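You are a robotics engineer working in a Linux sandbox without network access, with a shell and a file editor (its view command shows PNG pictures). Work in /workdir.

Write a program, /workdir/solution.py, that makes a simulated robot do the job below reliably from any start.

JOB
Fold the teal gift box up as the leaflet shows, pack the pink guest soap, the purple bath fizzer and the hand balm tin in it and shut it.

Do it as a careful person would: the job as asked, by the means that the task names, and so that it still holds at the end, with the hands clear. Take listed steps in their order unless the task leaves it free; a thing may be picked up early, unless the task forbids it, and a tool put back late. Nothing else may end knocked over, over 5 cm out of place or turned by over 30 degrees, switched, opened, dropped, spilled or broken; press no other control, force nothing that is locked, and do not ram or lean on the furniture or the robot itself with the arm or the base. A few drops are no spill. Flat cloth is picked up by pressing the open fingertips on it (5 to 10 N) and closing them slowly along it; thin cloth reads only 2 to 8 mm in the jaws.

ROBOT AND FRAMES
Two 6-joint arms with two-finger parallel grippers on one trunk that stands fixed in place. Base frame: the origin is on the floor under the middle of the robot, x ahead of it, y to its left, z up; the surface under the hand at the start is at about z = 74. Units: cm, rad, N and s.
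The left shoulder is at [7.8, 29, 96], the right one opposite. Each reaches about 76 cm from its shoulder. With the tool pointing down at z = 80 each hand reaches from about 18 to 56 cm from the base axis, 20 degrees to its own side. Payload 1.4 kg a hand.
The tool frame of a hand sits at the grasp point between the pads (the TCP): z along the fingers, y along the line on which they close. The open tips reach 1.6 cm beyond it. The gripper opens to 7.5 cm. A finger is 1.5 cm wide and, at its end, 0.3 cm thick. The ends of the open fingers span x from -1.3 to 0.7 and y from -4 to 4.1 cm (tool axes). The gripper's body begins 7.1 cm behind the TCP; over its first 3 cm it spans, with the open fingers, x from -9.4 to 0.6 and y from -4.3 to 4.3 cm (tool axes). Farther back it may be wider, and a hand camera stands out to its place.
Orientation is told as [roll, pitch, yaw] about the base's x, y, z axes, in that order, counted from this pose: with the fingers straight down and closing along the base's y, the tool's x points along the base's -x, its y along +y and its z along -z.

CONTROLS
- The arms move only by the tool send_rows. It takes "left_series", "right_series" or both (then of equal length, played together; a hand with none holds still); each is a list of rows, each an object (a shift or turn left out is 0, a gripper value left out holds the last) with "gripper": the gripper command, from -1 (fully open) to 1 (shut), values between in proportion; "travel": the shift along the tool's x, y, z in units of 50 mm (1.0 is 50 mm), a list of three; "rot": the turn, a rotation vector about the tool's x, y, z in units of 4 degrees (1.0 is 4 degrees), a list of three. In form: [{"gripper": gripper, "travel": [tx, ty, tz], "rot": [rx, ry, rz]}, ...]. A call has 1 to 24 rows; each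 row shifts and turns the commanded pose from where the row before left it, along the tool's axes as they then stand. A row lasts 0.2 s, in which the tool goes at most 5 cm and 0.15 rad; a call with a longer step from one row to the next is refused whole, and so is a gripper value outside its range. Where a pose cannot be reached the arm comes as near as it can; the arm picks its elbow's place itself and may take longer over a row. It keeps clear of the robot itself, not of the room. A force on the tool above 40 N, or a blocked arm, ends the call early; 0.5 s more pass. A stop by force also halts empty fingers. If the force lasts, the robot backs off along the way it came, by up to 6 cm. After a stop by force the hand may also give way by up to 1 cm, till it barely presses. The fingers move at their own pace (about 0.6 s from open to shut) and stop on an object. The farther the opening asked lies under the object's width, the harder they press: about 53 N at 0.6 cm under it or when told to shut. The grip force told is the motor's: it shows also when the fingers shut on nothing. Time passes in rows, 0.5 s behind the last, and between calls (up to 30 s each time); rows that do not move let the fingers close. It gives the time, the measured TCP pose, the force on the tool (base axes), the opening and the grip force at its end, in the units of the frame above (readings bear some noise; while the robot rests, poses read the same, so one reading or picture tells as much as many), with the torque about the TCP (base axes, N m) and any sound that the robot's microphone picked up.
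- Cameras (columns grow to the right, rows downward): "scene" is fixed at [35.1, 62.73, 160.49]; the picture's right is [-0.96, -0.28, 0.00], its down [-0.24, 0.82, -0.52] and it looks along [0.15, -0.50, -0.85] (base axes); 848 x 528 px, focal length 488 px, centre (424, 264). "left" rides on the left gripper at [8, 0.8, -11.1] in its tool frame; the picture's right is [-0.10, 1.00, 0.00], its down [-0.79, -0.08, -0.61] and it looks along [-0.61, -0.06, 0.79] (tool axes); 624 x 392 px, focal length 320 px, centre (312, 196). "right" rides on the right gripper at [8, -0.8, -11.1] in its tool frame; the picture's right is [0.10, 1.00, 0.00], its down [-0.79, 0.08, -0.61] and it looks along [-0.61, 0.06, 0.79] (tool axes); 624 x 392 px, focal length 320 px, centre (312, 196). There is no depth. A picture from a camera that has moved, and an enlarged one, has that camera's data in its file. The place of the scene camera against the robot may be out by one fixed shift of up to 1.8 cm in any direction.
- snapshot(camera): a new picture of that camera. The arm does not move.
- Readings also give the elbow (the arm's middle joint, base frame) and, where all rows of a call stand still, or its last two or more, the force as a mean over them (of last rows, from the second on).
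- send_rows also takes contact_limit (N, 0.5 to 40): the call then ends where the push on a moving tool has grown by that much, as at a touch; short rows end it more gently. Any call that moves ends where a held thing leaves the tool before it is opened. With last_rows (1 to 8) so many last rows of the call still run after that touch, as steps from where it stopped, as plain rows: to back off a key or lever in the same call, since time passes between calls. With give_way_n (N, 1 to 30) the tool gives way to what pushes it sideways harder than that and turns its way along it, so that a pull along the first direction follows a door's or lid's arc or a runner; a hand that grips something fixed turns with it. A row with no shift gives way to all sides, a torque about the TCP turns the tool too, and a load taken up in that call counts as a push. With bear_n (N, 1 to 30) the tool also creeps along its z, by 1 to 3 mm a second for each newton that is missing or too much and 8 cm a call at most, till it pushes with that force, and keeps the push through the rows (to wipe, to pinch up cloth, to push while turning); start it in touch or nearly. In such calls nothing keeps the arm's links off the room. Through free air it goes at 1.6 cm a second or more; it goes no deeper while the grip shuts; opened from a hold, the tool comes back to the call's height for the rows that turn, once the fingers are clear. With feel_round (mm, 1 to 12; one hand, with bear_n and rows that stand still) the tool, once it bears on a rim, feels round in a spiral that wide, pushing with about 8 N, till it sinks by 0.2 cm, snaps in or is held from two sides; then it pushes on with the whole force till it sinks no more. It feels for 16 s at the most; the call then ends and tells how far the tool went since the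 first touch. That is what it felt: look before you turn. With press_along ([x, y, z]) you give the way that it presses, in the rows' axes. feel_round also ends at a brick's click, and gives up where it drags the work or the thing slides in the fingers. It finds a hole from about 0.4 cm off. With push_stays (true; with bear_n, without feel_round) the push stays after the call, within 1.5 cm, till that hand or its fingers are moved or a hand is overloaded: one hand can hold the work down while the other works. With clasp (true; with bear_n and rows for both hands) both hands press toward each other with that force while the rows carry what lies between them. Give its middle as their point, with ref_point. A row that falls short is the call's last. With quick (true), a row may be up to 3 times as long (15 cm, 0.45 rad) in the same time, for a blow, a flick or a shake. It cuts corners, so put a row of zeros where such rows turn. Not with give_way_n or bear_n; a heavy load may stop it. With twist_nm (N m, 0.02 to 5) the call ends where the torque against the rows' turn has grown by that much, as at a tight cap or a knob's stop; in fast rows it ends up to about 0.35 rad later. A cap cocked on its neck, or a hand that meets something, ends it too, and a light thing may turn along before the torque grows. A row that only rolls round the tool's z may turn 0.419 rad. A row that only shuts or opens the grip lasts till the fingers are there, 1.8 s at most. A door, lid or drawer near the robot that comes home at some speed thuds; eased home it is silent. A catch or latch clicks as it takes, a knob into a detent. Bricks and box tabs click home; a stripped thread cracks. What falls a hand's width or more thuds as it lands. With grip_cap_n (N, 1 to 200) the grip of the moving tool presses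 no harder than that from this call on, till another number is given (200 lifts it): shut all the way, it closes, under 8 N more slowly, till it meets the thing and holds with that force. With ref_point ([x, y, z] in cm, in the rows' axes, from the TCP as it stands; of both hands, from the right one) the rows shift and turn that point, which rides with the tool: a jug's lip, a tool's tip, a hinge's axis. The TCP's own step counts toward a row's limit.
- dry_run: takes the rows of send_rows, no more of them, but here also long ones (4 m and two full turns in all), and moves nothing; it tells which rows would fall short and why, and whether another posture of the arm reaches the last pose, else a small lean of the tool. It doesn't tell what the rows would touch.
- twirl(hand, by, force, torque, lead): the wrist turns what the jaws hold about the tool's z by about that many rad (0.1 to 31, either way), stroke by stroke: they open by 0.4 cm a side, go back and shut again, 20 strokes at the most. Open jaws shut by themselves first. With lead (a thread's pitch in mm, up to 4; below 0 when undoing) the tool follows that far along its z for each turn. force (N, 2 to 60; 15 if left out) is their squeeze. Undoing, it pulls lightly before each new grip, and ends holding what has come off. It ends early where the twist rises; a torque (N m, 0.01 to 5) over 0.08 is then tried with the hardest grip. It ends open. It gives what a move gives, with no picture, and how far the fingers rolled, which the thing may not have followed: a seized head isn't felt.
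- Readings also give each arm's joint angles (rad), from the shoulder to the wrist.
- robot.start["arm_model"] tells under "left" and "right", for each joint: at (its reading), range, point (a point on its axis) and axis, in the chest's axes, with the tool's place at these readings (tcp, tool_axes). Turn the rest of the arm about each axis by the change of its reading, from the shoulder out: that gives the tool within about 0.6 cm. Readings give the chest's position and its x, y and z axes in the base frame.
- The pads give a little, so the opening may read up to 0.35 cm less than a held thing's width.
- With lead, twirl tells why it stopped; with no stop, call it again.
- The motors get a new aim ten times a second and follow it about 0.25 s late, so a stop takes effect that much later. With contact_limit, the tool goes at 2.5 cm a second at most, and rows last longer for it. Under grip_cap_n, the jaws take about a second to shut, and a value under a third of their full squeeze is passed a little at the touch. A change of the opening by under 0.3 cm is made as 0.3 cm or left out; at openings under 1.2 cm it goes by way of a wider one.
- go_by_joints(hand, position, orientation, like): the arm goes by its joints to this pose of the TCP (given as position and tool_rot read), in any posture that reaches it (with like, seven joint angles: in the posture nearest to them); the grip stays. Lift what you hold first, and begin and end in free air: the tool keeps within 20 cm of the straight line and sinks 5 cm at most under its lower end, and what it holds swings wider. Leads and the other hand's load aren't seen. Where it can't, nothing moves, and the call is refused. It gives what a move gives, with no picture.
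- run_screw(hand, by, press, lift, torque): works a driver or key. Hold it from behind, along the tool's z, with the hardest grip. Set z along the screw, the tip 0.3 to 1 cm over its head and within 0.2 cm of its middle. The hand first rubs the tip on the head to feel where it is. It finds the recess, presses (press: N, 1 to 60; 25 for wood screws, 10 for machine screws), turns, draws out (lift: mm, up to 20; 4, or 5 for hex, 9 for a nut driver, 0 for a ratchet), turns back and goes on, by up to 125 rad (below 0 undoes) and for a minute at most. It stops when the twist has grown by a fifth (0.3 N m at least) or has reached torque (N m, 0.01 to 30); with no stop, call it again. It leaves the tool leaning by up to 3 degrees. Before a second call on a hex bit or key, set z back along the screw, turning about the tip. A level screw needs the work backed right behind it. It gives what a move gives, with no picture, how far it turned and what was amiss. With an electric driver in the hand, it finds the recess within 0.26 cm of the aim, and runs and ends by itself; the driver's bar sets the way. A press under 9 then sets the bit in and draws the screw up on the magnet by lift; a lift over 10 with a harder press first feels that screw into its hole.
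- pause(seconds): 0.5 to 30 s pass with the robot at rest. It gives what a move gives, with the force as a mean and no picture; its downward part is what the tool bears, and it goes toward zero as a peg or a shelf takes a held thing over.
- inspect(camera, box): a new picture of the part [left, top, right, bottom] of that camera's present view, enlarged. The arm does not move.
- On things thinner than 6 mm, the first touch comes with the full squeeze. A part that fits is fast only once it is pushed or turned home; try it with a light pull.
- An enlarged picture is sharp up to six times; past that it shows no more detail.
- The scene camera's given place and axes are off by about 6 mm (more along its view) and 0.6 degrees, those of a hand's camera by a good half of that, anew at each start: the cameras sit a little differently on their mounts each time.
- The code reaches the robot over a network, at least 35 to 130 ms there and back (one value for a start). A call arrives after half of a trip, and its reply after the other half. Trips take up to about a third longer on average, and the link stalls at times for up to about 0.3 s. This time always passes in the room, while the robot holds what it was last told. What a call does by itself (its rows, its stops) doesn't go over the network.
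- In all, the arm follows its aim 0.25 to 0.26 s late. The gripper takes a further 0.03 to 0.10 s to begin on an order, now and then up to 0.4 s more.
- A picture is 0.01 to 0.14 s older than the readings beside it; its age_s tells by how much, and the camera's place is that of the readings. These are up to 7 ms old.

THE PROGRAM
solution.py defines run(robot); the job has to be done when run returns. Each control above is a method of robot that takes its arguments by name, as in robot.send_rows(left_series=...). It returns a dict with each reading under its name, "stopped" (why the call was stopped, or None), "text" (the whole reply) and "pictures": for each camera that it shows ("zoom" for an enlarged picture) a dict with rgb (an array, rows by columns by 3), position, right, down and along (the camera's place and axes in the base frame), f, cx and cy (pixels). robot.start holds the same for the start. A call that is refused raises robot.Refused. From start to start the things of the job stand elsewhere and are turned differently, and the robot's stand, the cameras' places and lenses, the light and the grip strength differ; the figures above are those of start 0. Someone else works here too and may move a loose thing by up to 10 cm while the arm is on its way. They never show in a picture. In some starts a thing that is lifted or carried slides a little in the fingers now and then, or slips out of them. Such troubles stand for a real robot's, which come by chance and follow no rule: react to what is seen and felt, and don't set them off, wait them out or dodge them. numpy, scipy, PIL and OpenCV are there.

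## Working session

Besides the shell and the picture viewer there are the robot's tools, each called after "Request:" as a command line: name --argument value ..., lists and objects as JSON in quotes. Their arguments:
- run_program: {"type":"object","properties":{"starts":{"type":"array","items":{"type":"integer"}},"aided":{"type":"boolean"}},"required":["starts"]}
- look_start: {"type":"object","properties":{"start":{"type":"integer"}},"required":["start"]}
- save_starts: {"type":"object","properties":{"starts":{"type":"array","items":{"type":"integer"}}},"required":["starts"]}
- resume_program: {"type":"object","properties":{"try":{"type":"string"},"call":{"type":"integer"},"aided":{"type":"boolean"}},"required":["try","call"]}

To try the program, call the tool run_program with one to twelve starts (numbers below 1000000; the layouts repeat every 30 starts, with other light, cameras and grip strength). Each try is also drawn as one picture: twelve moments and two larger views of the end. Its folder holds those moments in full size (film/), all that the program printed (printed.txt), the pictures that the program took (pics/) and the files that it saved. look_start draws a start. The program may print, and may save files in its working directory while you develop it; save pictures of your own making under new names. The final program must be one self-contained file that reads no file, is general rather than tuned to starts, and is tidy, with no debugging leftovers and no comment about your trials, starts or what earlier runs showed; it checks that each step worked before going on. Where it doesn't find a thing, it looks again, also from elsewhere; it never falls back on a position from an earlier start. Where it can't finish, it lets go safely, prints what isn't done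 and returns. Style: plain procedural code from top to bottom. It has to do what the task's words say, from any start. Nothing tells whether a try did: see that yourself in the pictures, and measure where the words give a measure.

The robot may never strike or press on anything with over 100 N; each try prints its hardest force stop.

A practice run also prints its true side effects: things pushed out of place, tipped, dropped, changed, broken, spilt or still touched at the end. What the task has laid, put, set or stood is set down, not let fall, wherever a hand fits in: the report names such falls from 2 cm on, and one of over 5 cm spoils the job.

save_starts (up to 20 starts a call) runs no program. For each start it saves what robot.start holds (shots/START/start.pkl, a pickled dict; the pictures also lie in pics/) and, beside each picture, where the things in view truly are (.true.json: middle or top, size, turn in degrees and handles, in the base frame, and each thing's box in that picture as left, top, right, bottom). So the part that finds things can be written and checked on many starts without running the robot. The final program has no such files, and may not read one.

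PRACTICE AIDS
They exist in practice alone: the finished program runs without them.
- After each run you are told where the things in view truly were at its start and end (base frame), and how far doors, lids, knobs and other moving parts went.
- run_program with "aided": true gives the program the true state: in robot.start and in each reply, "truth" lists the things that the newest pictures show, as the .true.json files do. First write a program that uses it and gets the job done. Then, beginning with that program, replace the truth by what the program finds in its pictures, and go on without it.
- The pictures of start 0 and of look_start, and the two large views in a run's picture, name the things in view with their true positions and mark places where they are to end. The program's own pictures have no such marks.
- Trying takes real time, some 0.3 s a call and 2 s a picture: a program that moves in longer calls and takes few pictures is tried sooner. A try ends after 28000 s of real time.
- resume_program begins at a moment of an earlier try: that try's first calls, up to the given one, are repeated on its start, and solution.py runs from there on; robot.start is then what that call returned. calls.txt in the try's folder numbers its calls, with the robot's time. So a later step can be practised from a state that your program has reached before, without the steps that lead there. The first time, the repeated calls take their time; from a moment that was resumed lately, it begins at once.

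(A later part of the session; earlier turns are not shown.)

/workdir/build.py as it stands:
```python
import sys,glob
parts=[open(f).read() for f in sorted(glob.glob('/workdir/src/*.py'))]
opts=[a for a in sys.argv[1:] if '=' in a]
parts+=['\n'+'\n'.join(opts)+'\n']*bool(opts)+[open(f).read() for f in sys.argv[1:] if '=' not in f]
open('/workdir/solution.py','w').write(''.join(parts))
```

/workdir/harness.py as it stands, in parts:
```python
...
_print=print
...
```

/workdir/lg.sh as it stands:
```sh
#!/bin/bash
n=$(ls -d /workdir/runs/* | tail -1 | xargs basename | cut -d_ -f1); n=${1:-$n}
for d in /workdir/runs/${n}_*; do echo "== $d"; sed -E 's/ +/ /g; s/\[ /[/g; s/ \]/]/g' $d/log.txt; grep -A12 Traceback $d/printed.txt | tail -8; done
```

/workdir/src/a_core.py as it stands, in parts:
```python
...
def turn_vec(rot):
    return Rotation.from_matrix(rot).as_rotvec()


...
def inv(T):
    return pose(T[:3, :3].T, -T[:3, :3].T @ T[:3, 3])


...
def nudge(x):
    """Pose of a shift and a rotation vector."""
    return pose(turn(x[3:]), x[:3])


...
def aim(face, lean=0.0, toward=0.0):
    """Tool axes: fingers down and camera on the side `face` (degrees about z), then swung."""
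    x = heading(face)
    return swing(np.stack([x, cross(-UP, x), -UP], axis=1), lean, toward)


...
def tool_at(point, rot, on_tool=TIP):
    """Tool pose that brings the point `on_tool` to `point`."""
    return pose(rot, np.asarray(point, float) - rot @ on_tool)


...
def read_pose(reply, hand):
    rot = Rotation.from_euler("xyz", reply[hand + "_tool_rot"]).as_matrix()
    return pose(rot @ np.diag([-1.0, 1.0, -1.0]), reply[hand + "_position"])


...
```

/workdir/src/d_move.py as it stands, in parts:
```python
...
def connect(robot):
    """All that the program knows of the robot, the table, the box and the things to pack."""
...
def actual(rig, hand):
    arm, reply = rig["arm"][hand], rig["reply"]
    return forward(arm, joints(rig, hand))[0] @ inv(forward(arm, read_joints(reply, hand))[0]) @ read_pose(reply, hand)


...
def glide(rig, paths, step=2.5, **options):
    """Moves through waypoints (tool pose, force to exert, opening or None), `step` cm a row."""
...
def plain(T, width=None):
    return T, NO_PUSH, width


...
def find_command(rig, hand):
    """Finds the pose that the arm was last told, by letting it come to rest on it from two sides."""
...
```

```bash
cd /workdir && ./lg.sh 060 | cut -c1-190 | sed 's/stopped in row/row/; s/; the commanded.*//; s/array//'
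```

```text
== /workdir/runs/060_start18
 MISS right 0.7 [0.94, 0.9, 0.94, 1.13, 1.77, 1.93] transit:11<survey:13
box [40.7 12.2] 18 off [-0.9 0.6 1.1] edge 20.0 0.0 dq [-1.2 0.3 0.2 3. 1.2 6.9] [0.5 0.3 0.1 0.2 -1.2 -5.4] misfit 1.9 14 [-0.5 16.2 -5.9] [90. -57.2 27.2]
CP 1.0 call 34 t61 clear_table
 thing38 soap (([25.6, -10.8]), 70, 4604) err [0.5 -0.8 0.9]
!! Trouble with the soap: the soap can't be reached.
!! Trouble with the soap: the soap can't be reached.
!! Trouble with the soap: the soap can't be reached.
!! Trouble with the soap: the soap can't be reached.
!! Trouble with the soap: the soap can't be reached.
!! Trouble with the soap: the soap can't be reached.
!! Stopped, since the soap didn't get to its place. Not done: making room, the side walls, the ears, the front wall, the lid's creases, packing, shutting the box.
END wall 68 cpu 5
== /workdir/runs/060_start3
box [48.5 19.5] 23 off [-0.3 1.1 1.5] edge 31.9 5.0 dq [-0.9 0.5 -0.4 1.9 1.5 -1.5] [2.1 0.1 -0.2 -2. 2. -1.2] misfit 2.5 13 [5. 31.8 113.6] [95. -58.8 3.6]
CP 1.0 call 35 t63 clear_table
 thing37 soap (([57.1, -25.5]), 29, 670) err [-1.1 -0.1 0.5]
 thing39 soap (([57.8, -25.2]), 34, 463) err [-0.5 0.2 5.5]
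!! Stopped, since not found: fizzer. Not done: making room, the side walls, the ears, the front wall, the lid's creases, packing, shutting the box.
END wall 61 cpu 6
== /workdir/runs/060_start30
box [43.6 17.8] -12 off [0.1 -0.2 -1.3] edge 25.8 5.0 dq [0.9 -0.1 0.1 -0.6 1.2 -1.5] [-0.7 0.5 -0.2 1.7 1.4 3.5] misfit 1.6 14 [5. 25.8 117.8] [95. -50.8 7.6]
CP 1.0 call 34 t61 clear_table
 thing42 fizzer (([42.8, -22.4]), 0, 2628) err [0.2 -0.3 -0.]
 thing54 soap (([41.1, -6.1]), -22, 8423) err [-0. -0.2 0.3]
 thing64 tin (([57.1, -14.9]), 0, 4086) err [0.4 -0.3 -0.]
CP 2.0 call 74 t129 fold_sides
 look77 [43.5 17.9] -12 ag0.98 err[-0.1 0.1] 0.2
 stroke left [60.4 46.5] [39.8 48.7] lean 22
 predicted [41.5 16.5] 18
 look84 [39.7 15.4] 13 ag0.98 err[-0.2 0.] 0.3
 stroke left [26.3 49.1] [25. 40.3] lean 8
 predicted [41.9 10.6] 20
 look90 [41.5 11.2] 19 ag0.98 err[-0.2 -0.] 0.7
CP 2.1 call 90 t161 starting a side's crease
 look102 [41.6 11.3] 20 ag0.98 err[0. -0.] 0.0
CP 2.2 call 102 t188 starting a side's crease
 look114 [41.7 11.3] 21 ag0.98 err[-0. 0.1] 0.9
CP 2.3 call 114 t216 a side wall
 look131 [41.7 11.2] 20 ag0.97 err[-0. 0.] 0.6 fe-=-38/-37 side-=87/88 be-=-37/-37
CP 2.4 call 131 t252 a side wall
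 look149 [41.7 11.2] 20 ag0.97 err[-0.1 -0.1] 0.6 fe+=-35/-38 side+=92/88 be+=-40/-38
CP 3.0 call 149 t289 fold_ears
CP 3.1 call 149 t289 an ear
 look161 [41.5 11.3] 21 ag0.97 err[-0.1 0.1] 0.1 be+=85/81
CP 3.2 call 161 t324 an ear
 look173 [41.4 11.1] 20 ag0.97 err[-0. -0.1] 0.3 fe-=80/81
CP 3.3 call 173 t355 an ear
 look183 [39.8 -6.4] -6 ag0.97 err[0.2 0.1] 1.0
 look195 [39.7 -6.5] -6 ag0.97 err[0.2 0.] 0.8 fe+=80/81
CP 3.4 call 195 t410 an ear
 look207 [39.7 -6.4] -6 ag0.97 err[0.2 -0.] 1.0 be-=86/83
CP 4.0 call 207 t442 fold_front_wall
CP 4.1 call 207 t442 starting the front crease
 look218 [39.7 -6.4] -6 ag0.97 err[0.2 -0.1] 1.3
CP 4.2 call 218 t471 the front wall
 STOP 501.6 row 6 (right hand): the held thing left the tool
 look240 [35.8 -9.8] -5 ag0.98 err[0.2 -0.1] 1.0 front=42/51 top=79/30 inner=18/58
 OVERRIDE front
 OVERRIDE top
 OVERRIDE inner
!! Trouble with the front wall: row 6 (right hand): the held thing left the tool
 look249 [39.8 -6.9] -7 ag0.97 err[0.2 -0.2] 0.9
 STOP 561.4 row 4 (right hand): the held thing left the tool
 look270 [39.5 -3.3] -6 ag0.97 err[-0.1 -0.] 0.4 front=42/46 top=48/27 inner=30/46
 OVERRIDE top
 OVERRIDE inner
!! Trouble with the front wall: row 4 (right hand): the held thing left the tool
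 look279 [39.7 -6.1] -7 ag0.97 err[0. -0.] 0.5
 look297 [39.6 -2.8] -8 ag0.97 err[-0.1 -0.] 0.8 front=48/51 top=34/24 inner=22/28
 OVERRIDE top
!! Trouble with the front wall: front at 48 degrees, top at 24 degrees, inner at 22 degrees.
 look306 [39.7 -6.7] -7 ag0.96 err[0.1 0.] 0.8
 look324 [39.8 -3.7] -9 ag0.96 err[-0.1 -0.1] 0.3 front=48/51 top=42/23 inner=11/26
 OVERRIDE top
 OVERRIDE inner
!! Trouble with the front wall: front at 48 degrees, top at 23 degrees, inner at 26 degrees.
!! Stopped, since the front wall didn't work. Not done: the front wall, the lid's creases, packing, shutting the box.
END wall 740 cpu 15
== /workdir/runs/060_start7
box [39.2 30.9] -36 off [0.7 -0.4 -1.2] edge 19.3 1.5 dq [0.2 -0.3 0.2 -1.8 -0.6 3.1] [-1.4 0.7 0.2 1.5 1.1 2.1] misfit 2.1 13 [1.5 19.2 42.9] [91.5 -49.8 19.8]
CP 1.0 call 34 t60 clear_table
 thing40 soap (([35.6, -4.2]), 17, 7197) err [-0.4 -0.4 0.2]
 thing50 tin (([54.2, -19.7]), 0, 1128) err [-0. -0.8 -0.]
 STOP 94.4 row 6 (right hand): the held thing left the tool
!! Trouble with the tin: row 6 (right hand): the held thing left the tool
 thing64 fizzer (([44.6, -0.1]), 0, 573) err [-0.7 -1.8 -0.]
 thing64 tin (([53. , -22.3]), 0, 176) err [-0.5 -1. -0.]
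 thing66 tin (([53.2, -21.9]), 0, 1082) err [-0.3 -0.5 -0.]
 thing78 fizzer (([45. , 1.4]), 0, 2846) err [-0.2 -0.3 -0.]
CP 2.0 call 86 t150 fold_sides
 look89 [39. 30.7] -36 ag0.98 err[-0.1 -0.3] 0.0
 stroke left [55.7 62.8] [42.4 54.2] lean 34
 predicted [35.2 20.8] -21
 look95 [33.7 21.2] -25 ag0.98 err[0. -0.2] 0.6
 stroke left [37.8 1.4] [51.4 17.] lean 8
 predicted [38.2 30.2] 5
 look103 [36.9 30.5] 5 ag0.98 err[-0.2 -0.1] 0.7
 stroke left [32.3 66.] [31.2 45.1] lean 8
 predicted [40.5 12.6] 13
 look110 [40.2 13.2] 13 ag0.98 err[-0.2 -0.1] 0.4
 stroke left [26.6 46.8] [25.4 38.] lean 8
 predicted [42.4 8.4] 21
 look116 [41.8 9.4] 19 ag0.98 err[-0.2 -0.2] 0.3
CP 2.1 call 116 t216 starting a side's crease
 look128 [41.6 9.5] 21 ag0.98 err[-0.1 -0.1] 0.8
CP 2.2 call 128 t244 starting a side's crease
 look140 [41.9 9.3] 21 ag0.98 err[-0.1 -0.3] 0.5
CP 2.3 call 140 t272 a side wall
 look154 [41.8 9.3] 21 ag0.98 err[-0.1 -0.2] 0.5 fe-=0/0 side-=27/28 be-=4/0
!! Trouble with a side wall: side- at 27 degrees.
 look166 [41.8 9.3] 22 ag0.98 err[0. -0.2] 0.7 fe-=0/0 side-=32/32 be-=2/0
!! Trouble with a side wall: side- at 32 degrees.
 look182 [41.7 9.2] 21 ag0.98 err[-0.1 -0.3] 0.5 fe-=-41/-39 side-=89/90 be-=-38/-39
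CP 2.4 call 182 t367 a side wall
 look200 [41.6 9.1] 21 ag0.98 err[-0.2 -0.3] 0.5 fe+=-39/-38 side+=92/88 be+=-39/-38
CP 3.0 call 200 t404 fold_ears
CP 3.1 call 200 t404 an ear
 look212 [41.4 9.1] 22 ag0.98 err[-0.1 -0.2] 0.3 be+=84/81
CP 3.2 call 212 t438 an ear
 look224 [41.3 9.] 22 ag0.98 err[-0.3 -0.2] 0.3 fe-=80/81
CP 3.3 call 224 t468 an ear
 look234 [39.4 -6.1] -6 ag0.97 err[0.1 -0.2] 0.1
 look246 [39.4 -6.1] -6 ag0.97 err[0.1 -0.2] 0.1 fe+=81/81
CP 3.4 call 246 t525 an ear
 look258 [39.2 -6.1] -6 ag0.97 err[0.1 -0.2] 0.4 be-=86/83
CP 4.0 call 258 t557 fold_front_wall
CP 4.1 call 258 t557 starting the front crease
 look269 [39. -6.2] -5 ag0.98 err[0.1 -0.2] 1.0
CP 4.2 call 269 t586 the front wall
 look287 [38.9 -6.1] -6 ag0.98 err[-0. -0.2] 0.7 front=22/30 top=18/1 inner=2/1
 OVERRIDE front
 OVERRIDE top
!! Trouble with the front wall: the inner wall didn't come down.
 look307 [38.9 -6.1] -6 ag0.97 err[-0. -0.2] 0.7 front=32/34 top=10/1 inner=2/1
 OVERRIDE top
!! Trouble with the front wall: the inner wall didn't come down.
 STOP 696.2 row 5 (right hand): the held thing left the tool
 look328 [37. -5.8] -6 ag0.98 err[-0. -0.2] 0.1 front=48/51 top=53/29 inner=36/55
 OVERRIDE top
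 OVERRIDE inner
!! Trouble with the front wall: row 5 (right hand): the held thing left the tool
 look337 [39.6 -6.8] -8 ag0.98 err[0.2 -0.1] 0.7
 look357 [38.7 -7.3] -9 ag0.97 err[0. -0.1] 0.7 front=42/39 top=18/25 inner=54/50
 OVERRIDE top
!! Trouble with the front wall: the inner wall didn't come down.
!! Stopped, since the front wall didn't work. Not done: the front wall, the lid's creases, packing, shutting the box.
END wall 796 cpu 16
```

```bash
cd /workdir && cat > st.sh <<'P'
#!/bin/bash
# st.sh RUN CP [lines]
grep -A${3:-14} "^CP $2 " /workdir/runs/$1/steps.txt | cut -c1-170
P
chmod +x st.sh; ./st.sh 060_start30 4.1 26; ./st.sh 060_start7 4.1 52; grep -A28 -i "front\b\|under" runs/042*/log.txt | tail -32 | cut -c1-200
```

```text
CP 4.1 call 207 t442 starting the front crease
 450 hold_down:6 R[1. -11.2 0.1] F[0.6 -0.1 -15.2] box[-0.2 0.] -1 t0 
 456 pinch:3 L[-10.1 4. 3.8] F[0.2 -0.1 -0.8] box[-0.2 0.] -1 t0 
 grip left 0.23
 464 break_crease:6 L[-9.6 4.1 3.9] F[-0.1 -1.2 -0.4] box[-0.2 0.] -1 t0 side+=86
 466 let_go:2 L[-9.8 6.2 6.7] F[-0.2 1. 1.5] box[-0.2 0.] -1 t0 
 look218 [39.7 -6.4] -6 ag0.97 err[0.2 -0.1] 1.3
CP 4.2 call 218 t471 the front wall
 479 hold_down:6 L[1.6 2. 0.5] F[-0.9 0.3 -21.8] box[-0.2 0.1] -1 t0 front=7
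 488 fold_front:11 R[-0.5 -9.7 9.2] F[-1.5 1. 1.2] box[-0.2 0.1] -1 t0 fe-=88 side-=83 front=79 top=7 inner=6 fe+=88 side+=83
 489 fold_front:16 R[-0.8 -9.2 9.3] F[0.9 0.9 -0.8] box[-0.2 0.1] -1 t0 front=84
 491 fold_front:18 R[-0.7 -8.7 9.1] F[1. 1.1 -0.1] box[-0.2 0.1] -1 t0 front=86 top=5 inner=4
 494 fold_front:20 R[-1. -4.3 7.] F[-0.3 2.3 -7.5] box[-0.2 0.1] -1 t0 fe-=99 front=91 top=56 inner=13 fe+=99
 496 retreat:2 L[1.2 9.7 9.4] F[0.1 0.5 1.5] box[-0.2 0.1] -1 t0 
 499 fold_front:29 R[-1.3 -4.4 4.2] F[-1. 1.3 -9.] box[-0.2 0.2] -1 t0 fe-=94 top=50 inner=68 fe+=94 side+=84
 STOP 501.6 stopped in row 6 (right hand): the held thing left the tool; the commanded pose is now the measured one
 502 fold_front:29 R[-1.7 -5.6 1.9] F[-0.1 0. -0.1] box[-0.3 0.2] -0 t0 fe-=90 side-=86 front=89 inner=104 fe+=90 side+=86
 504 retreat:2 L[0.7 13.9 13.8] F[-0.3 1.5 3.4] box[-0.3 0.2] -0 t0 
 507 retreat:2 R[-3.9 -6.1 7.9] F[-0.1 -0.3 3.3] box[-2.5 -1.5] 1 t7 front=83 top=35 inner=88
 508 stand_clear:9 R[-4.9 -9.4 10.2] F[-0.2 0. 2.4] box[-3.7 -4.6] 1 t9 
 513 retreat:2 R[-6.2 -9.2 17.5] F[0.2 -0.1 -1.] box[-3.7 -3.6] -0 t0 fe-=85 front=51 top=30 inner=58 fe+=85
 look240 [35.8 -9.8] -5 ag0.98 err[0.2 -0.1] 1.0 front=42/51 top=79/30 inner=18/58
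 OVERRIDE front
 OVERRIDE top
 OVERRIDE inner
!! Trouble with the front wall: stopped in row 6 (right hand): the held thing left the tool; the commanded pose is now the measured one.
 523 pinch:3 R[-9.3 2.9 4.] F[0.5 1. -4.5] box[-0.2 0.1] -1 t0 
CP 4.1 call 258 t557 starting the front crease
 565 hold_down:6 R[0.4 -12.2 0.] F[1.3 2.2 -16.6] box[-0.1 0.2] -0 t0 
 570 pinch:3 L[-10.1 4.2 3.7] F[0.7 -0.7 -1.9] box[-0.1 0.2] -0 t0 
 grip left 0.24
 578 break_crease:6 L[-9.4 4.2 3.9] F[-0. -1.6 -1.8] box[-0.3 0.2] -0 t0 
 580 let_go:2 L[-9.6 6.6 6.7] F[0. 0.1 -0.4] box[-0.3 0.2] -0 t0 side-=89
 look269 [39. -6.2] -5 ag0.98 err[0.1 -0.2] 1.0
CP 4.2 call 269 t586 the front wall
 593 hold_down:6 L[2. 2.4 0.7] F[-0.1 -0.5 -24.7] box[-0.1 0.2] -1 t0 front=7
 602 fold_front:11 R[2. -10.5 10.4] F[-2.6 5.3 -4.2] box[-0.1 0.2] -1 t0 front=73 top=5 inner=4 fe-=87 side-=84 fe+=87 side+=83
 604 fold_front:16 R[1.8 -10. 10.5] F[0.5 0.8 -0.6] box[-0.1 0.2] -1 t0 front=76
 606 fold_front:18 R[2.3 -9.3 11.2] F[1. 1.5 -3.5] box[-0.1 0.2] -1 t0 front=36 top=1 inner=1 fe-=81 fe+=81
 608 fold_front:20 R[-2.7 -4.4 6.8] F[0.9 2.2 -7.3] box[-0.1 0.2] -1 t0 
 611 retreat:2 L[1.7 9.9 9.5] F[-0.2 0.6 1.3] box[-0.1 0.2] -1 t0 
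 613 fold_front:29 R[-4. -5.8 3.3] F[0.8 1.3 -7.7] box[-0.1 0.2] -1 t0 
 615 fold_front:29 R[-3.8 -7.2 1.1] F[0.8 1.3 -8.4] box[-0.1 0.2] -1 t0 front=30
 616 fold_front:29 R[-2.3 -6.2 2.1] F[0.9 1.1 -4.8] box[-0.1 0.2] -1 t0 
 618 fold_front:32 R[-2. -7.8 2.6] F[0.7 0.6 -3.7] box[-0.1 0.2] -1 t0 
 grip right 0.0
 621 retreat:2 R[-3.6 -7.9 9.9] F[0.9 0.5 -3.] box[-0.1 0.2] -1 t0 
 look287 [38.9 -6.1] -6 ag0.98 err[-0. -0.2] 0.7 front=22/30 top=18/1 inner=2/1
 OVERRIDE front
 OVERRIDE top
!! Trouble with the front wall: the inner wall didn't come down.
 633 hold_down:6 L[1.9 2. 0.7] F[-0.3 0.1 -23.8] box[0. 0.2] -1 t0 
 642 fold_front:11 R[-1.3 -9.6 10.2] F[0.7 4.5 -5.2] box[0. 0.3] -1 t0 front=80 top=5 inner=4 fe-=88 fe+=88
 643 fold_front:16 R[-0.9 -9.1 11.2] F[1.4 1.5 -5.2] box[0. 0.3] -1 t0 front=41 top=1 inner=1 fe-=82 fe+=83
 645 fold_front:18 R[-0.9 -8.3 11.1] F[1. 1.6 -3.5] box[0. 0.3] -1 t0 
 648 fold_front:20 R[-2.6 -4.6 6.9] F[1.1 2.6 -8.5] box[0. 0.3] -1 t0 
 650 retreat:2 L[1.8 9.9 9.6] F[0.1 0.1 0.4] box[0. 0.3] -1 t0 
 652 fold_front:29 R[-4. -5.7 3.3] F[1. 1.5 -7.7] box[0. 0.3] -1 t0 
 654 fold_front:29 R[-4. -7.1 1.2] F[1. 1.4 -9.] box[0. 0.2] -1 t0 front=34
 656 fold_front:29 R[-2.4 -6.4 1.8] F[0.8 1.2 -3.5] box[0. 0.2] -1 t0 
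 657 fold_front:32 R[-2.2 -8. 2.3] F[0.8 0.6 -3.6] box[0. 0.2] -1 t0 
 grip right 0.0
 660 retreat:2 L[1.8 14.3 14.5] F[0.1 0.5 1.4] box[0. 0.2] -1 t0 
 663 retreat:2 R[-3.8 -8.4 9.5] F[0.6 0.7 -3.2] box[0. 0.2] -1 t0 
 look307 [38.9 -6.1] -6 ag0.97 err[-0. -0.2] 0.7 front=32/34 top=10/1 inner=2/1
 OVERRIDE top
!! Trouble with the front wall: the inner wall didn't come down.
 675 hold_down:6 L[1.9 2. 0.7] F[-0.2 0.1 -23.8] box[0. 0.2] -1 t0 
 682 fold_front:11 R[-1.2 -9.6 10.1] F[0.6 3.8 -4.3] box[0. 0.2] -1 t0 front=81 top=4 inner=4 fe-=88 side-=82 fe+=88 side+=82
 684 fold_front:16 R[-1.1 -9.3 10.7] F[1.1 1.7 -3.7] box[0. 0.2] -1 t0 front=83
 686 fold_front:18 R[-1.4 -8.7 10.6] F[1.4 2.2 -3.6] box[0. 0.2] -1 t0 front=85
 688 fold_front:20 R[-1.6 -3.6 7.7] F[0.8 2.4 -10.3] box[0. 0.2] -1 t0 front=91 top=49 inner=14 fe-=98 fe+=98
 690 retreat:2 L[1.6 9.6 9.7] F[0.2 0.4 0.7] box[0. 0.2] -1 t0 
 693 fold_front:29 R[-1.7 -4.1 5.] F[0.4 1.6 -13.7] box[0. 0.1] -1 t0 top=56 inner=45 fe-=96 side-=84 fe+=96 side+=84
 694 fold_front:29 R[-1.8 -6. 2.9] F[1.2 2.5 -17.] box[-0.1 -0.1] -1 t0 top=53 inner=91 fe-=92 fe+=92
 STOP 696.2 stopped in row 5 (right hand): the held thing left the tool; the commanded pose is now the measured one
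 696 fold_front:29 R[-1.8 -6.3 2.8] F[0. -0. -0.] box[-0.1 -0.] -1 t0 inner=99 side-=87 side+=87
 699 retreat:2 L[1.4 14. 14.5] F[0.2 0.6 1.7] box[-0.1 0.1] -1 t0 
 701 retreat:2 R[-3.7 -6.2 9.1] F[-0.1 -0.6 2.5] box[-1.9 0.3] -1 t0 front=54 top=29 inner=58 fe-=85 fe+=85
 702 stand_clear:9 R[-4.3 -9. 11.5] F[-0.2 -0.3 1.6] box[-1.9 0.3] -1 t0 front=51 inner=55
  STOP 365.7 None ['left hand out of reach, approached as far as the arm can: row 9 (row 9: the arm would meet the other arm; short by 1.0 cm and 0.087 rad)']
366 tilted L[-9.63  0.19  9.63] F[ 0.1 -0.  -0. ] box[ 0.  -1.3] -0 t33 side-=85.9 fe-=80.1 back=-2.0 front=32.6 fe+=82.7
  STOP 366.4 None ['left hand out of reach, approached as far as the arm can: row 1 (row 1: the arm would meet the other arm; short by 1.2 cm and 0.087 rad)']
366 down L[-9.63  0.19  9.65] F[ 0.1  0.  -0.1] box[ 0.  -1.3] -0 t33 
  grip left 3.04 0.1
369 left L[-10.39   4.78   7.35] F[ 0.4 -1.5 -2.7] box[-0.   0.1] -0 t1 be-=81.9 back=-1.3 front=0.8 wing-=1.1 be+=81.6
375 seen R[ -2.05 -21.8    6.43] F[ 0.1  0.2 -1. ] box[0. 0.] -0 t0 back=-0.1 front=6.9
380 press L[1.21 2.32 0.42] F[  1.6  -1.7 -23. ] box[0. 0.] -0 t0 
384 under R[ -2.82 -19.59  -0.1 ] F[ 1.4  8.2 -8.5] box[-0.   0.1] -0 t0 top=-0.5 inner=-0.4
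386 arc40 at34 r10.5 R[ -2.78 -16.87   5.92] F[ 1.   5.8 -1.4] box[-0.   0.1] -0 t0 front=28.6 top=11.8 inner=10.9
388 arc80 at81 r9.6 R[-2.29 -9.69  9.63] F[ 0.3  2.1 -0.9] box[-0.   0.1] -0 t0 side-=83.2 fe-=87.2 front=76.6 top=7.9 inner=6.6 side+=85.2 fe+=87.7
392 opened R[-2.7  -8.59  9.77] F[0.6 1.2 0.7] box[-0.   0.1] -0 t0 fe-=88.7 front=85.1 top=6.0 inner=5.0 fe+=88.9
CP front call 183 t 391.9
393 arc25 at32 r4.7 R[-2.54 -5.7   9.41] F[ 1.   3.7 -3. ] box[-0.   0.1] -0 t0 fe-=93.4 front=90.8 top=19.6 inner=13.2 fe+=95.7
394 arc55 at59 r4.8 R[-2.54 -4.07  7.92] F[ 1.   2.8 -5.3] box[-0.   0.1] -0 t0 fe-=95.1 top=45.7 fe+=97.1
395 arc70 at70 r4.8 R[-2.52 -3.67  7.06] F[ 0.9  1.4 -6.3] box[-0.   0.1] -0 t0 side-=84.0 fe-=96.6 top=57.2 fe+=95.1
CP over call 186 t 395.4
398 alone R[-2.53 -3.68  7.07] F[ 0.9  1.4 -6.3] box[-0.   0.1] -0 t0 top=57.7
398 arc85 at86 r4.1 R[-2.33 -4.06  5.68] F[ 0.4 -0.2 -6.5] box[-0.   0.1] -0 t0 side-=87.1 fe-=90.1 front=84.7 top=81.1 side+=87.1 fe+=90.1
399 arc100 at104 r3.5 R[-2.57 -4.75  4.6 ] F[ 0.3 -1.3 -7.9] box[-0.2 -0.6] -0 t0 side-=89.9 fe-=89.3 top=92.1 inner=16.3 side+=89.9 fe+=89.3
400 arc115 at141 r2.7 R[-2.82 -6.49  3.34] F[ 0.1 -1.8 -7.7] box[-0.4 -1.8] 1 t0 front=86.0 top=84.3 inner=43.9
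401 arc130 at180 r3.2 R[-3.29 -8.17  2.28] F[ 0.2 -1.6 -6.5] box[-0.9 -3. ] -0 t0 fe-=89.7 front=88.4 top=96.6 inner=46.9 fe+=89.7
CP down call 191 t 401.4
403 close5 5.68 0.8 R[-3.32 -8.93  1.57] F[ 0.3 -0.2 -1.1] box[-0.8 -2.7] 1 t0 be-=81.5 fe-=87.5 front=53.8 top=51.5 inner=20.4 side+=89.3 be+=81.3 fe+=87.0
404 close3.5 3.91 0.4 R[-3.14 -9.51  1.37] F[ 0.4  1.  -3.3] box[-0.7 -1.3] 1 t0 fe-=87.2 front=49.9 top=53.9 inner=21.4 side+=88.9 fe+=86.3
405 close2 2.44 13.0 R[-2.89 -9.17  1.56] F[ 0.9  1.3 -3.5] box[-0.3  0.4] -0 t0 front=49.1 top=51.3 inner=21.1 side+=88.5 fe+=85.8
407 close1.2 1.98 16.3 R[-2.73 -9.13  2.07] F[ 1.2  1.5 -5.2] box[-0.2  0.8] -0 t0 front=52.7 top=44.1 inner=18.9 side+=88.1
  grip right 1.61 23.5
408 shut R[-2.78 -9.06  2.38] F[ 1.7  1.8 -7.2] box[-0.2  0.8] -0 t0 side-=89.6 front=56.7 top=37.8 inner=16.9 fe+=86.3
CP shut call 197 t 407.5
  grip right 2.0 2.1
408 open R[-2.79 -9.11  2.11] F[ 1.5  1.7 -5.5] box[-0.4  1.1] 1 t0 fe-=86.9 front=50.1 top=42.2 inner=17.3 be+=81.0 fe+=85.5
```

```bash
cd /workdir && sed -n 224,228p exph.py; grep -l go_by_joints runs/*/solution.py old/* | head; grep -h "go_by_joints" runs/*/calls.txt | head -3;  grep -h -A3 "go_by_joints" runs/*/solution.py | sort | uniq | head -12 | cut -c1-220; grep -n -B12 -A22 "STOP 94.4" runs/060_start7/steps.txt | grep -v thing | cut -c1-120
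```

```text
def resync(rig,h):
    arm=rig['arm'][h]; q=solve_joints(arm,rig['command'][h],read_joints(rig['reply'],h))[0]; seen=[]; w=rig['width'][h]
    for s in (1,-1):
        send(rig,{h:[(forward(arm,q+s*.04)[0],w)]*2+[(forward(arm,q)[0],w)]}); seen.append(read_pose(rig['reply'],h))
    C=blend(*seen,.5); D=inv(rig['command'][h])@C; log('  resync',h,D[:3,3],np.degrees(turn_vec(D[:3,:3]))); rig['command'][h]=C; rig['aim'].pop(h,None)
10- 70 carry:18 R[17.9 -30.3 0.9] F[0.3 0.3 -1.3] box[0. 0.] 0 t0 
11- grip right 4.98
12- 76 carry:21 R[38.1 -57.6 3.9] F[-0.7 0. 1.9] box[0. 0.] 0 t0 
13- 78 carry:22 R[38.2 -57.6 0.6] F[-0.1 0.3 -1.1] box[0. 0.] 0 t0 
14- 80 carry:24 R[38.3 -57.5 4.8] F[-0.3 0. 2.3] box[0. 0.] 0 t0 
19- 89 carry:18 R[42. -31.6 1.] F[0.5 0.4 -1.2] box[0. 0.] 0 t0 
20- grip right 5.08
22- 94 carry:21 R[43.6 -38.6 3.8] F[-0. 0. -0.] box[0. 0.] 0 t0 
24- 97 retreat:2 R[42.4 -39.5 10.1] F[-0.5 -0.4 2.4] box[0. 0.] 0 t0 
25- 98 stand_clear:9 R[39.2 -42.5 12.2] F[-0.1 -0.1 1.1] box[0. 0.] 0 t0 
36- 114 carry:18 R[42.6 -33.9 1.7] F[1.2 0.8 -3.6] box[0. 0.] 0 t0 
37- grip right 5.05
38- 119 carry:21 R[46.2 -51.7 4.2] F[1. 0.5 -0.8] box[0. 0.] 0 t0 
39- 120 carry:22 R[46.5 -51.5 1.4] F[0.9 0.5 -4.7] box[0. 0.] 0 t0 
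40- 123 carry:24 R[46.3 -51.6 5.2] F[0.6 0.3 -0.3] box[0. 0.] 0 t0 grep: old/src_exp: Is a directory
```

```bash
cd /workdir && cat > exp.py <<'P'

def run(robot):
    rig=connect(robot); h='right'
    def probe(tag):
        out=[]
        for z in (84,80,84):
            glide(rig,{h:[plain(tool_at((40,-20,z),aim(180,10,0)))]},2); out.append(np.r_[actual(rig,h)[:3,3]-rig['aim'][h][0][:3,3]].round(2).tolist())
        _print(tag,*out); glide(rig,{h:[plain(tool_at((44,-25,87),aim(170,12,0)))]})
    def fc():
        C=rig['command'][h]; find_command(rig,h); d=rig['command'][h]@inv(C); _print('fc',(rig['command'][h][:3,3]-C[:3,3]).round(2).tolist(),np.degrees(turn_vec(d[:3,:3])))
    probe('start'); fc(); probe('after fc')
    rig['command'][h]=rig['command'][h]@nudge(np.array([.5,-.7,.6,.02,0,.03])); rig['aim'].clear(); probe('desync')
    r=rig['reply']; T=read_pose(r,h); t=r['time_s']
    rig['reply']=robot.go_by_joints(hand=h,position=list(r[h+'_position']),orientation=list(r[h+'_tool_rot']),like=list(r[h+'_joint angles']))
    _print(rig['reply']['text'][:200],rig['reply']['time_s']-t,read_pose(rig['reply'],h)[:3,3]-T[:3,3]); rig['command'][h]=T; rig['aim'].clear(); probe('after gbj')
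P
python3 build.py harness.py exp.py
```

```text
(no output)
```

Request:
run_program --starts '[7]' --aided true

```text
start 7: the program ran to its end; ended at 23 s after 19 calls; force stops 0; side effects: none; picture: runs/061_start7/film.png
truly, at the start (base frame, cm): teal gift box middle [38.5, 31.3, 74.1], turned -35.0 degrees; pink guest soap middle [36.0, -3.5, 75.2], turned 18.0 degrees; teal gift box inside top [38.6, 31.4, 74.3], turned -35.0 degrees; purple bath fizzer middle [45.2, 2.2, 75.1], turned 44.0 degrees; hand balm tin middle [54.6, -18.2, 75.0], turned 67.0 degrees; teal gift box front wall middle [32.2, 22.5, 74.1], turned to -0.0 degrees (shut 90.0, open 0.0); teal gift box wall top middle [30.5, 20.0, 74.1], turned to -0.0 degrees (shut 90.0, open 0.0); teal gift box inner wall middle [28.8, 17.6, 74.1], turned to -0.0 degrees (shut 90.0, open 0.0); teal gift box left front ear middle [22.2, 29.6, 74.1], turned to -0.0 degrees (shut 90.0, open 0.0); teal gift box left side middle [28.4, 38.4, 74.1], turned to 0.0 degrees (shut 90.0, open 0.0); teal gift box right front ear middle [42.3, 15.4, 74.1], turned to -0.0 degrees (shut 90.0, open 0.0); teal gift box right side middle [48.5, 24.2, 74.1], turned to 0.0 degrees (shut 90.0, open 0.0); teal gift box back wall middle [44.7, 40.1, 74.1], turned to -0.0 degrees (shut 90.0, open 0.0); teal gift box left back ear middle [34.7, 47.2, 74.1], turned to 0.0 degrees (shut 90.0, open 0.0); teal gift box right back ear middle [54.7, 32.9, 74.1], turned to 0.0 degrees (shut 90.0, open 0.0); teal gift box lid middle [50.7, 48.5, 74.1], turned to 0.0 degrees (shut 90.0, open 0.0)
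truly, at the end (base frame, cm): teal gift box middle [38.5, 31.3, 74.1], turned -35.0 degrees; pink guest soap middle [36.0, -3.5, 75.2], turned 18.0 degrees; teal gift box inside top [38.6, 31.4, 74.3], turned -35.0 degrees; purple bath fizzer middle [45.2, 2.2, 75.1], turned 44.0 degrees; hand balm tin middle [54.6, -18.2, 75.0], turned 67.0 degrees; teal gift box front wall middle [32.2, 22.5, 74.1], turned to -0.0 degrees (shut 90.0, open 0.0); teal gift box wall top middle [30.5, 20.0, 74.1], turned to -0.0 degrees (shut 90.0, open 0.0); teal gift box inner wall middle [28.8, 17.6, 74.1], turned to -0.0 degrees (shut 90.0, open 0.0); teal gift box left front ear middle [22.2, 29.6, 74.1], turned to -0.0 degrees (shut 90.0, open 0.0); teal gift box left side middle [28.4, 38.4, 74.1], turned to 0.0 degrees (shut 90.0, open 0.0); teal gift box right front ear middle [42.3, 15.4, 74.1], turned to -0.0 degrees (shut 90.0, open 0.0); teal gift box right side middle [48.5, 24.2, 74.1], turned to 0.0 degrees (shut 90.0, open 0.0); teal gift box back wall middle [44.7, 40.1, 74.1], turned to -0.0 degrees (shut 90.0, open 0.0); teal gift box left back ear middle [34.7, 47.2, 74.1], turned to 0.0 degrees (shut 90.0, open 0.0); teal gift box right back ear middle [54.7, 32.9, 74.1], turned to 0.0 degrees (shut 90.0, open 0.0); gold ribbon reel middle [79.8, -33.5, 75.3], turned -86.0 degrees
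truly, parts that move: teal gift box front wall turns from 90 (shut) to 0 (open) degrees: -0 at the start, -0 to -0 on the way, -0 at the end; teal gift box wall top turns from 90 (shut) to 0 (open) degrees: -0 at the start, -0 to -0 on the way, -0 at the end; teal gift box inner wall turns from 90 (shut) to 0 (open) degrees: -0 at the start, -0 to -0 on the way, -0 at the end; teal gift box left front ear turns from 90 (shut) to 0 (open) degrees: -0 at the start, -0 to -0 on the way, -0 at the end; teal gift box left side turns from 90 (shut) to 0 (open) degrees: 0 at the start, 0 to 0 on the way, 0 at the end; teal gift box right front ear turns from 90 (shut) to 0 (open) degrees: -0 at the start, -0 to -0 on the way, -0 at the end; teal gift box right side turns from 90 (shut) to 0 (open) degrees: 0 at the start, 0 to 0 on the way, 0 at the end; teal gift box back wall turns from 90 (shut) to 0 (open) degrees: -0 at the start, -0 to -0 on the way, -0 at the end
start [-0.17, -0.11, 0.12] [0.11, 0.06, 0.25] [-0.24, -0.07, -0.28]
fc [0.2, -0.16, -0.17] [-0.2  0.1 -0.1]
after fc [-0.34, 0.08, -0.12] [-0.22, 0.21, 0.26] [-0.29, 0.08, -0.22]
desync [-0.09, 0.7, 0.62] [0.02, 0.88, 1.26] [-0.15, 0.8, 0.69]
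time_s: 18.6
left_position: [30.02, 25.45, 99.28]
left_tool_rot: [-0.007, 0.003, -0.002]
left_force: [-0.7, 0.2, -0.2]
left_ft_torque: [0.01, 0.01, 0.02]
left_grip_width: 7.5
left_gripper_force: 0.1
l 0.7000000000000028 [0.  0.  0.1]
after gbj [0.03, 0.08, -0.08] [0.13, 0.18, 0.22] [-0.17, 0.11, -0.4]
```

```bash
cd /workdir && for r in 043 044 045 046 047 048 049 050; do d=$(ls -d runs/${r}_* | head -1); echo "== $d $(wc -l < $d/log.txt)"; grep -E "inner=|STOP|SOUND|grip" $d/log.txt | sed -E 's/ +/ /g; s/ (fe|be|side|wing)[+-]=[-0-9.]+//g' | cut -c1-130 | tail -14; done | tail -60
```

```text
== runs/043_start48 15
401 alone R[-2.51 -3.78 7.07] F[ 0.9 1.4 -6.3] box[0. 0.] -0 t0 top=58.5 inner=12.2
404 b5 w5.2 5.27 0.5 R[-2.49 -4.24 4.55] F[-0.4 -0.2 -5.9] box[0. 0.] -0 t0 front=89.9 top=92.4 inner=11.9
405 b20 w4.6 4.55 0.5 R[-2.59 -4.66 3.91] F[-0.1 0.4 -7.5] box[-0.1 -0.2] -0 t0 front=88.8 top=97.4 inner=18.6
406 b35 w4.0 3.96 0.0 R[-2.63 -4.92 3.25] F[ 0.1 0.7 -7.9] box[-0.1 -0.4] 1 t0 inner=28.2
407 b50 w3.4 3.45 0.8 R[-2.64 -5.37 2.8 ] F[ 0.4 1.1 -8.7] box[-0.1 -0.3] -0 t0 front=89.2 inner=38.5
408 b65 w2.7 2.67 2.1 R[-2.64 -6. 2.41] F[ 0.9 1.6 -9.5] box[-0.1 -0. ] -0 t0 inner=52.4
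409 b80 w1.7 1.98 20.7 R[-2.66 -6.49 2.34] F[ 1.3 1.1 -10. ] box[-0.1 0.2] -0 t0 front=89.8 top=92.5 inner=67.7
410 b90 w1.0 1.79 31.2 R[-2.66 -6.87 2.33] F[ 1.8 0.8 -11. ] box[-0.1 0.2] -0 t0 top=86.7 inner=75.9
 grip right 1.77 30.6
411 shut R[-2.66 -6.87 2.33] F[ 1.8 0.8 -11. ] box[-0.1 0.2] -0 t0 top=86.3 inner=76.5
 grip right 2.07 8.3
412 open R[-2.58 -6.96 1.81] F[ 0.8 0.2 -7.5] box[-0.1 -0. ] -0 t0 front=88.9 top=91.5 inner=70.3
== runs/044_start48 29
401 alone R[-2.51 -3.78 7.07] F[ 0.9 1.4 -6.3] box[0. 0.] -0 t0 top=58.5 inner=12.2
404 b(20, 9) w4.8 4.83 0.1 R[-2.52 -4.47 3.88] F[ 0.1 0.5 -8.3] box[ 0. -0.2] -0 t0 top=98.2 inner=15.9
405 b(65, 9) w2.8 2.78 1.6 R[-2.83 -6.03 1.28] F[ 0.1 0.5 -7.7] box[-0.1 -0.3] -0 t0 front=90.5 top=97.9 inner=57.6
407 b(72, 0) w2.3 2.44 8.7 R[-2.77 -6.13 1.45] F[ 0.5 0.5 -0.5] box[-0.1 -0. ] -0 t0 back=0.2 front=89.7 top=96.6 inner=62.1
408 shut 0.85 52.2 R[-2.95 -7.54 1.66] F[ 0.2 -0.1 -0.9] box[-0.2 0.4] -1 t0 back=-0.1 top=71.7 inner=108.5
left_grip_width: 0.0
left_gripper_force: 23.7
right_grip_width: 0.85
right_gripper_force: 52.2
 grip right 2.05 0.0
== runs/045_start48 14
419 f20 R[-1.46 -7.64 5.66] F[ 0.3 -0.3 -20.6] box[0. 0.] -0 t0 inner=108.2
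421 f30 R[-1.54 -7.91 5.51] F[ -0.1 -0.5 -29.9] box[0. 0.] -0 t0 inner=107.9
== runs/046_start48 17
 grip right 1.56 12.1
416 cap12 R[-0.93 -8. 1.69] F[ 0.2 -0.3 -1.8] box[-0. 0.4] 1 t1 back=0.7 front=90.5 inner=110.2
 grip right 1.52 16.6
 grip right 1.5 28.6
 grip right 1.13 41.6
419 cap45 R[-0.73 -6.99 2.56] F[ 1.4 -1.8 -4.7] box[0.2 1. ] 1 t4 back=3.8 top=64.3 inner=115.5
 grip right 3.04 0.7
425 open R[-0.75 -7.1 2.51] F[ 1.3 -1.7 -4.5] box[0.2 0.4] 1 t2 back=1.9 front=88.1 top=65.3 inner=93.2
426 gone R[-3.3 -5.06 11.76] F[0.4 0.1 0.8] box[-2. 1.] -2 t17 back=3.1 front=86.7 inner=82.3 lid=2.9
== runs/047_start48 19
 grip right 0.92 12.3
416 cap R[-1.04 -7.63 2.03] F[ 0.2 0.2 -1. ] box[-0. 0.4] -0 t0 front=90.0 inner=110.2
417 f8 R[-1.02 -7.67 2.03] F[ 0.8 0.6 -11.6] box[-0. 0.4] -0 t0 top=73.4 inner=106.7
 SOUND heard: click, click
418 f14 R[-1.02 -7.61 1.94] F[ 0.9 0.5 -17.2] box[-0. 0.4] -0 t0 front=89.7 top=80.3 inner=100.1
421 f26 R[-1.26 -7.63 0.3 ] F[ -0.8 -1. -20.2] box[-0.1 0.4] -0 t0 top=82.1 inner=98.4
 grip right 2.99 0.0
422 open R[-1.39 -8.36 0.17] F[ -0.9 -0.5 -20.1] box[-0.1 0.3] -0 t0 top=81.7 inner=97.5
== runs/048_start48 37
431 press R[-1.33 -7.72 5.52] F[ -0. -0. -14.4] box[0. 0.] -0 t0 top=82.7 inner=96.4
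 grip right 0.23 25.0
 grip right 3.04 0.1
 STOP 492.9 None ['right hand out of reach, approached as far as the arm can: row 9 (row 9: the arm would meet the other arm; shor
 STOP 493.6 None ['right hand out of reach, approached as far as the arm can: row 1 (row 1: the arm would meet the other arm; shor
 STOP 510.7 None ['right hand out of reach, approached as far as the arm can: row 6 (row 6: the arm would meet the other arm; shor
 STOP 511.4 None ['right hand out of reach, approached as far as the arm can: row 1 (row 1: the arm would meet the other arm; shor
 STOP 512.2 None ['right hand out of reach, approached as far as the arm can: row 1 (row 1: the arm would meet the other arm; shor
== runs/049_start0 4
== runs/050_start0 0
```

```bash
cd /workdir && grep -A42 "look249" runs/060_start30/steps.txt | grep -v "OVERR\|retreat\|let_go\|drag_\|pinch" | cut -c1-150
```

```text
 look249 [39.8 -6.9] -7 ag0.97 err[0.2 -0.2] 0.9
 542 hold_down:6 L[1.3 2. 0.4] F[-0.7 0.4 -21.5] box[-0.2 0.2] -1 t0 
 549 fold_front:11 R[-1.4 -4.3 8.1] F[0.5 1.1 -2.7] box[-0.2 0.2] -1 t0 
 550 fold_front:16 R[-0.7 -2.6 8.9] F[0.2 -0.1 -2.3] box[-0.2 0.2] -1 t0 
 552 fold_front:18 R[-0.7 -2.4 8.8] F[0.2 0.3 -1.] box[-0.2 0.2] -1 t0 
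 553 fold_front:20 R[-2.5 -3.9 6.2] F[0.4 0.4 -2.8] box[-0.2 0.2] -1 t0 
 558 fold_front:29 R[-3.6 -5.7 2.9] F[0.1 1.1 -4.5] box[-0.2 2.4] -3 t0 fe-=82 front=39 fe+=81
 560 fold_front:29 R[-3.3 -6. 1.5] F[1.3 0.8 -9.9] box[-0.8 3.8] 2 t0 side-=86 front=45 top=32 inner=45
 STOP 561.4 stopped in row 4 (right hand): the held thing left the tool; the commanded pose is now the measured one
 561 fold_front:29 R[-3.4 -6. 1.8] F[-0. -0. -0.] box[-0.7 3.8] 1 t0 front=51 top=29 inner=38 side+=84
 567 stand_clear:9 R[-5.1 -9. 10.6] F[-0.7 -0.4 2.3] box[-0.6 3.7] 1 t0 front=46
 look270 [39.5 -3.3] -6 ag0.97 err[-0.1 -0.] 0.4 front=42/46 top=48/27 inner=30/46
!! Trouble with the front wall: stopped in row 4 (right hand): the held thing left the tool; the commanded pose is now the measured one.
 grip right 0.21
 look279 [39.7 -6.1] -7 ag0.97 err[0. -0.] 0.5
 598 hold_down:6 L[1.1 1.7 0.4] F[-0.5 0.5 -21.1] box[-0. 0.] -1 t0 
 604 fold_front:11 R[-1.5 -5.1 8.7] F[0. 1.6 -2.3] box[-0. 0.] -1 t0 front=51 inner=56
 606 fold_front:16 R[-0.9 -3.4 9.4] F[-0.2 0. -1.] box[-0. 0.] -1 t0 
 608 fold_front:18 R[-1. -3.3 9.2] F[0. 0.3 0.6] box[-0. 0.] -1 t0 
 609 fold_front:20 R[-2.7 -4.4 6.1] F[0.2 0.8 -2.9] box[-0. 0.] -1 t0 
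 614 fold_front:29 R[-3.9 -5.9 2.7] F[0. 1.1 -3.3] box[-0.1 2.] -3 t0 fe-=82 front=40
 616 fold_front:29 R[-3.5 -6.4 1.4] F[0.7 1.1 -8.8] box[-0.4 2.9] -1 t0 side-=84 front=50 top=30 inner=46
 617 fold_front:29 R[-3.5 -6.5 1.7] F[1.7 1.3 -3.5] box[-0.6 3.2] 0 t0 inner=42 side+=83
 618 fold_front:32 R[-3.5 -6.7 3.5] F[3.2 0.6 -12.1] box[-0.3 2.9] -1 t1 fe-=86 front=73 top=15 inner=8 fe+=86
 grip right 0.67
 look297 [39.6 -2.8] -8 ag0.97 err[-0.1 -0.] 0.8 front=48/51 top=34/24 inner=22/28
!! Trouble with the front wall: front at 48 degrees, top at 24 degrees, inner at 22 degrees.
 grip right 0.23
 look306 [39.7 -6.7] -7 ag0.96 err[0.1 0.] 0.8
```

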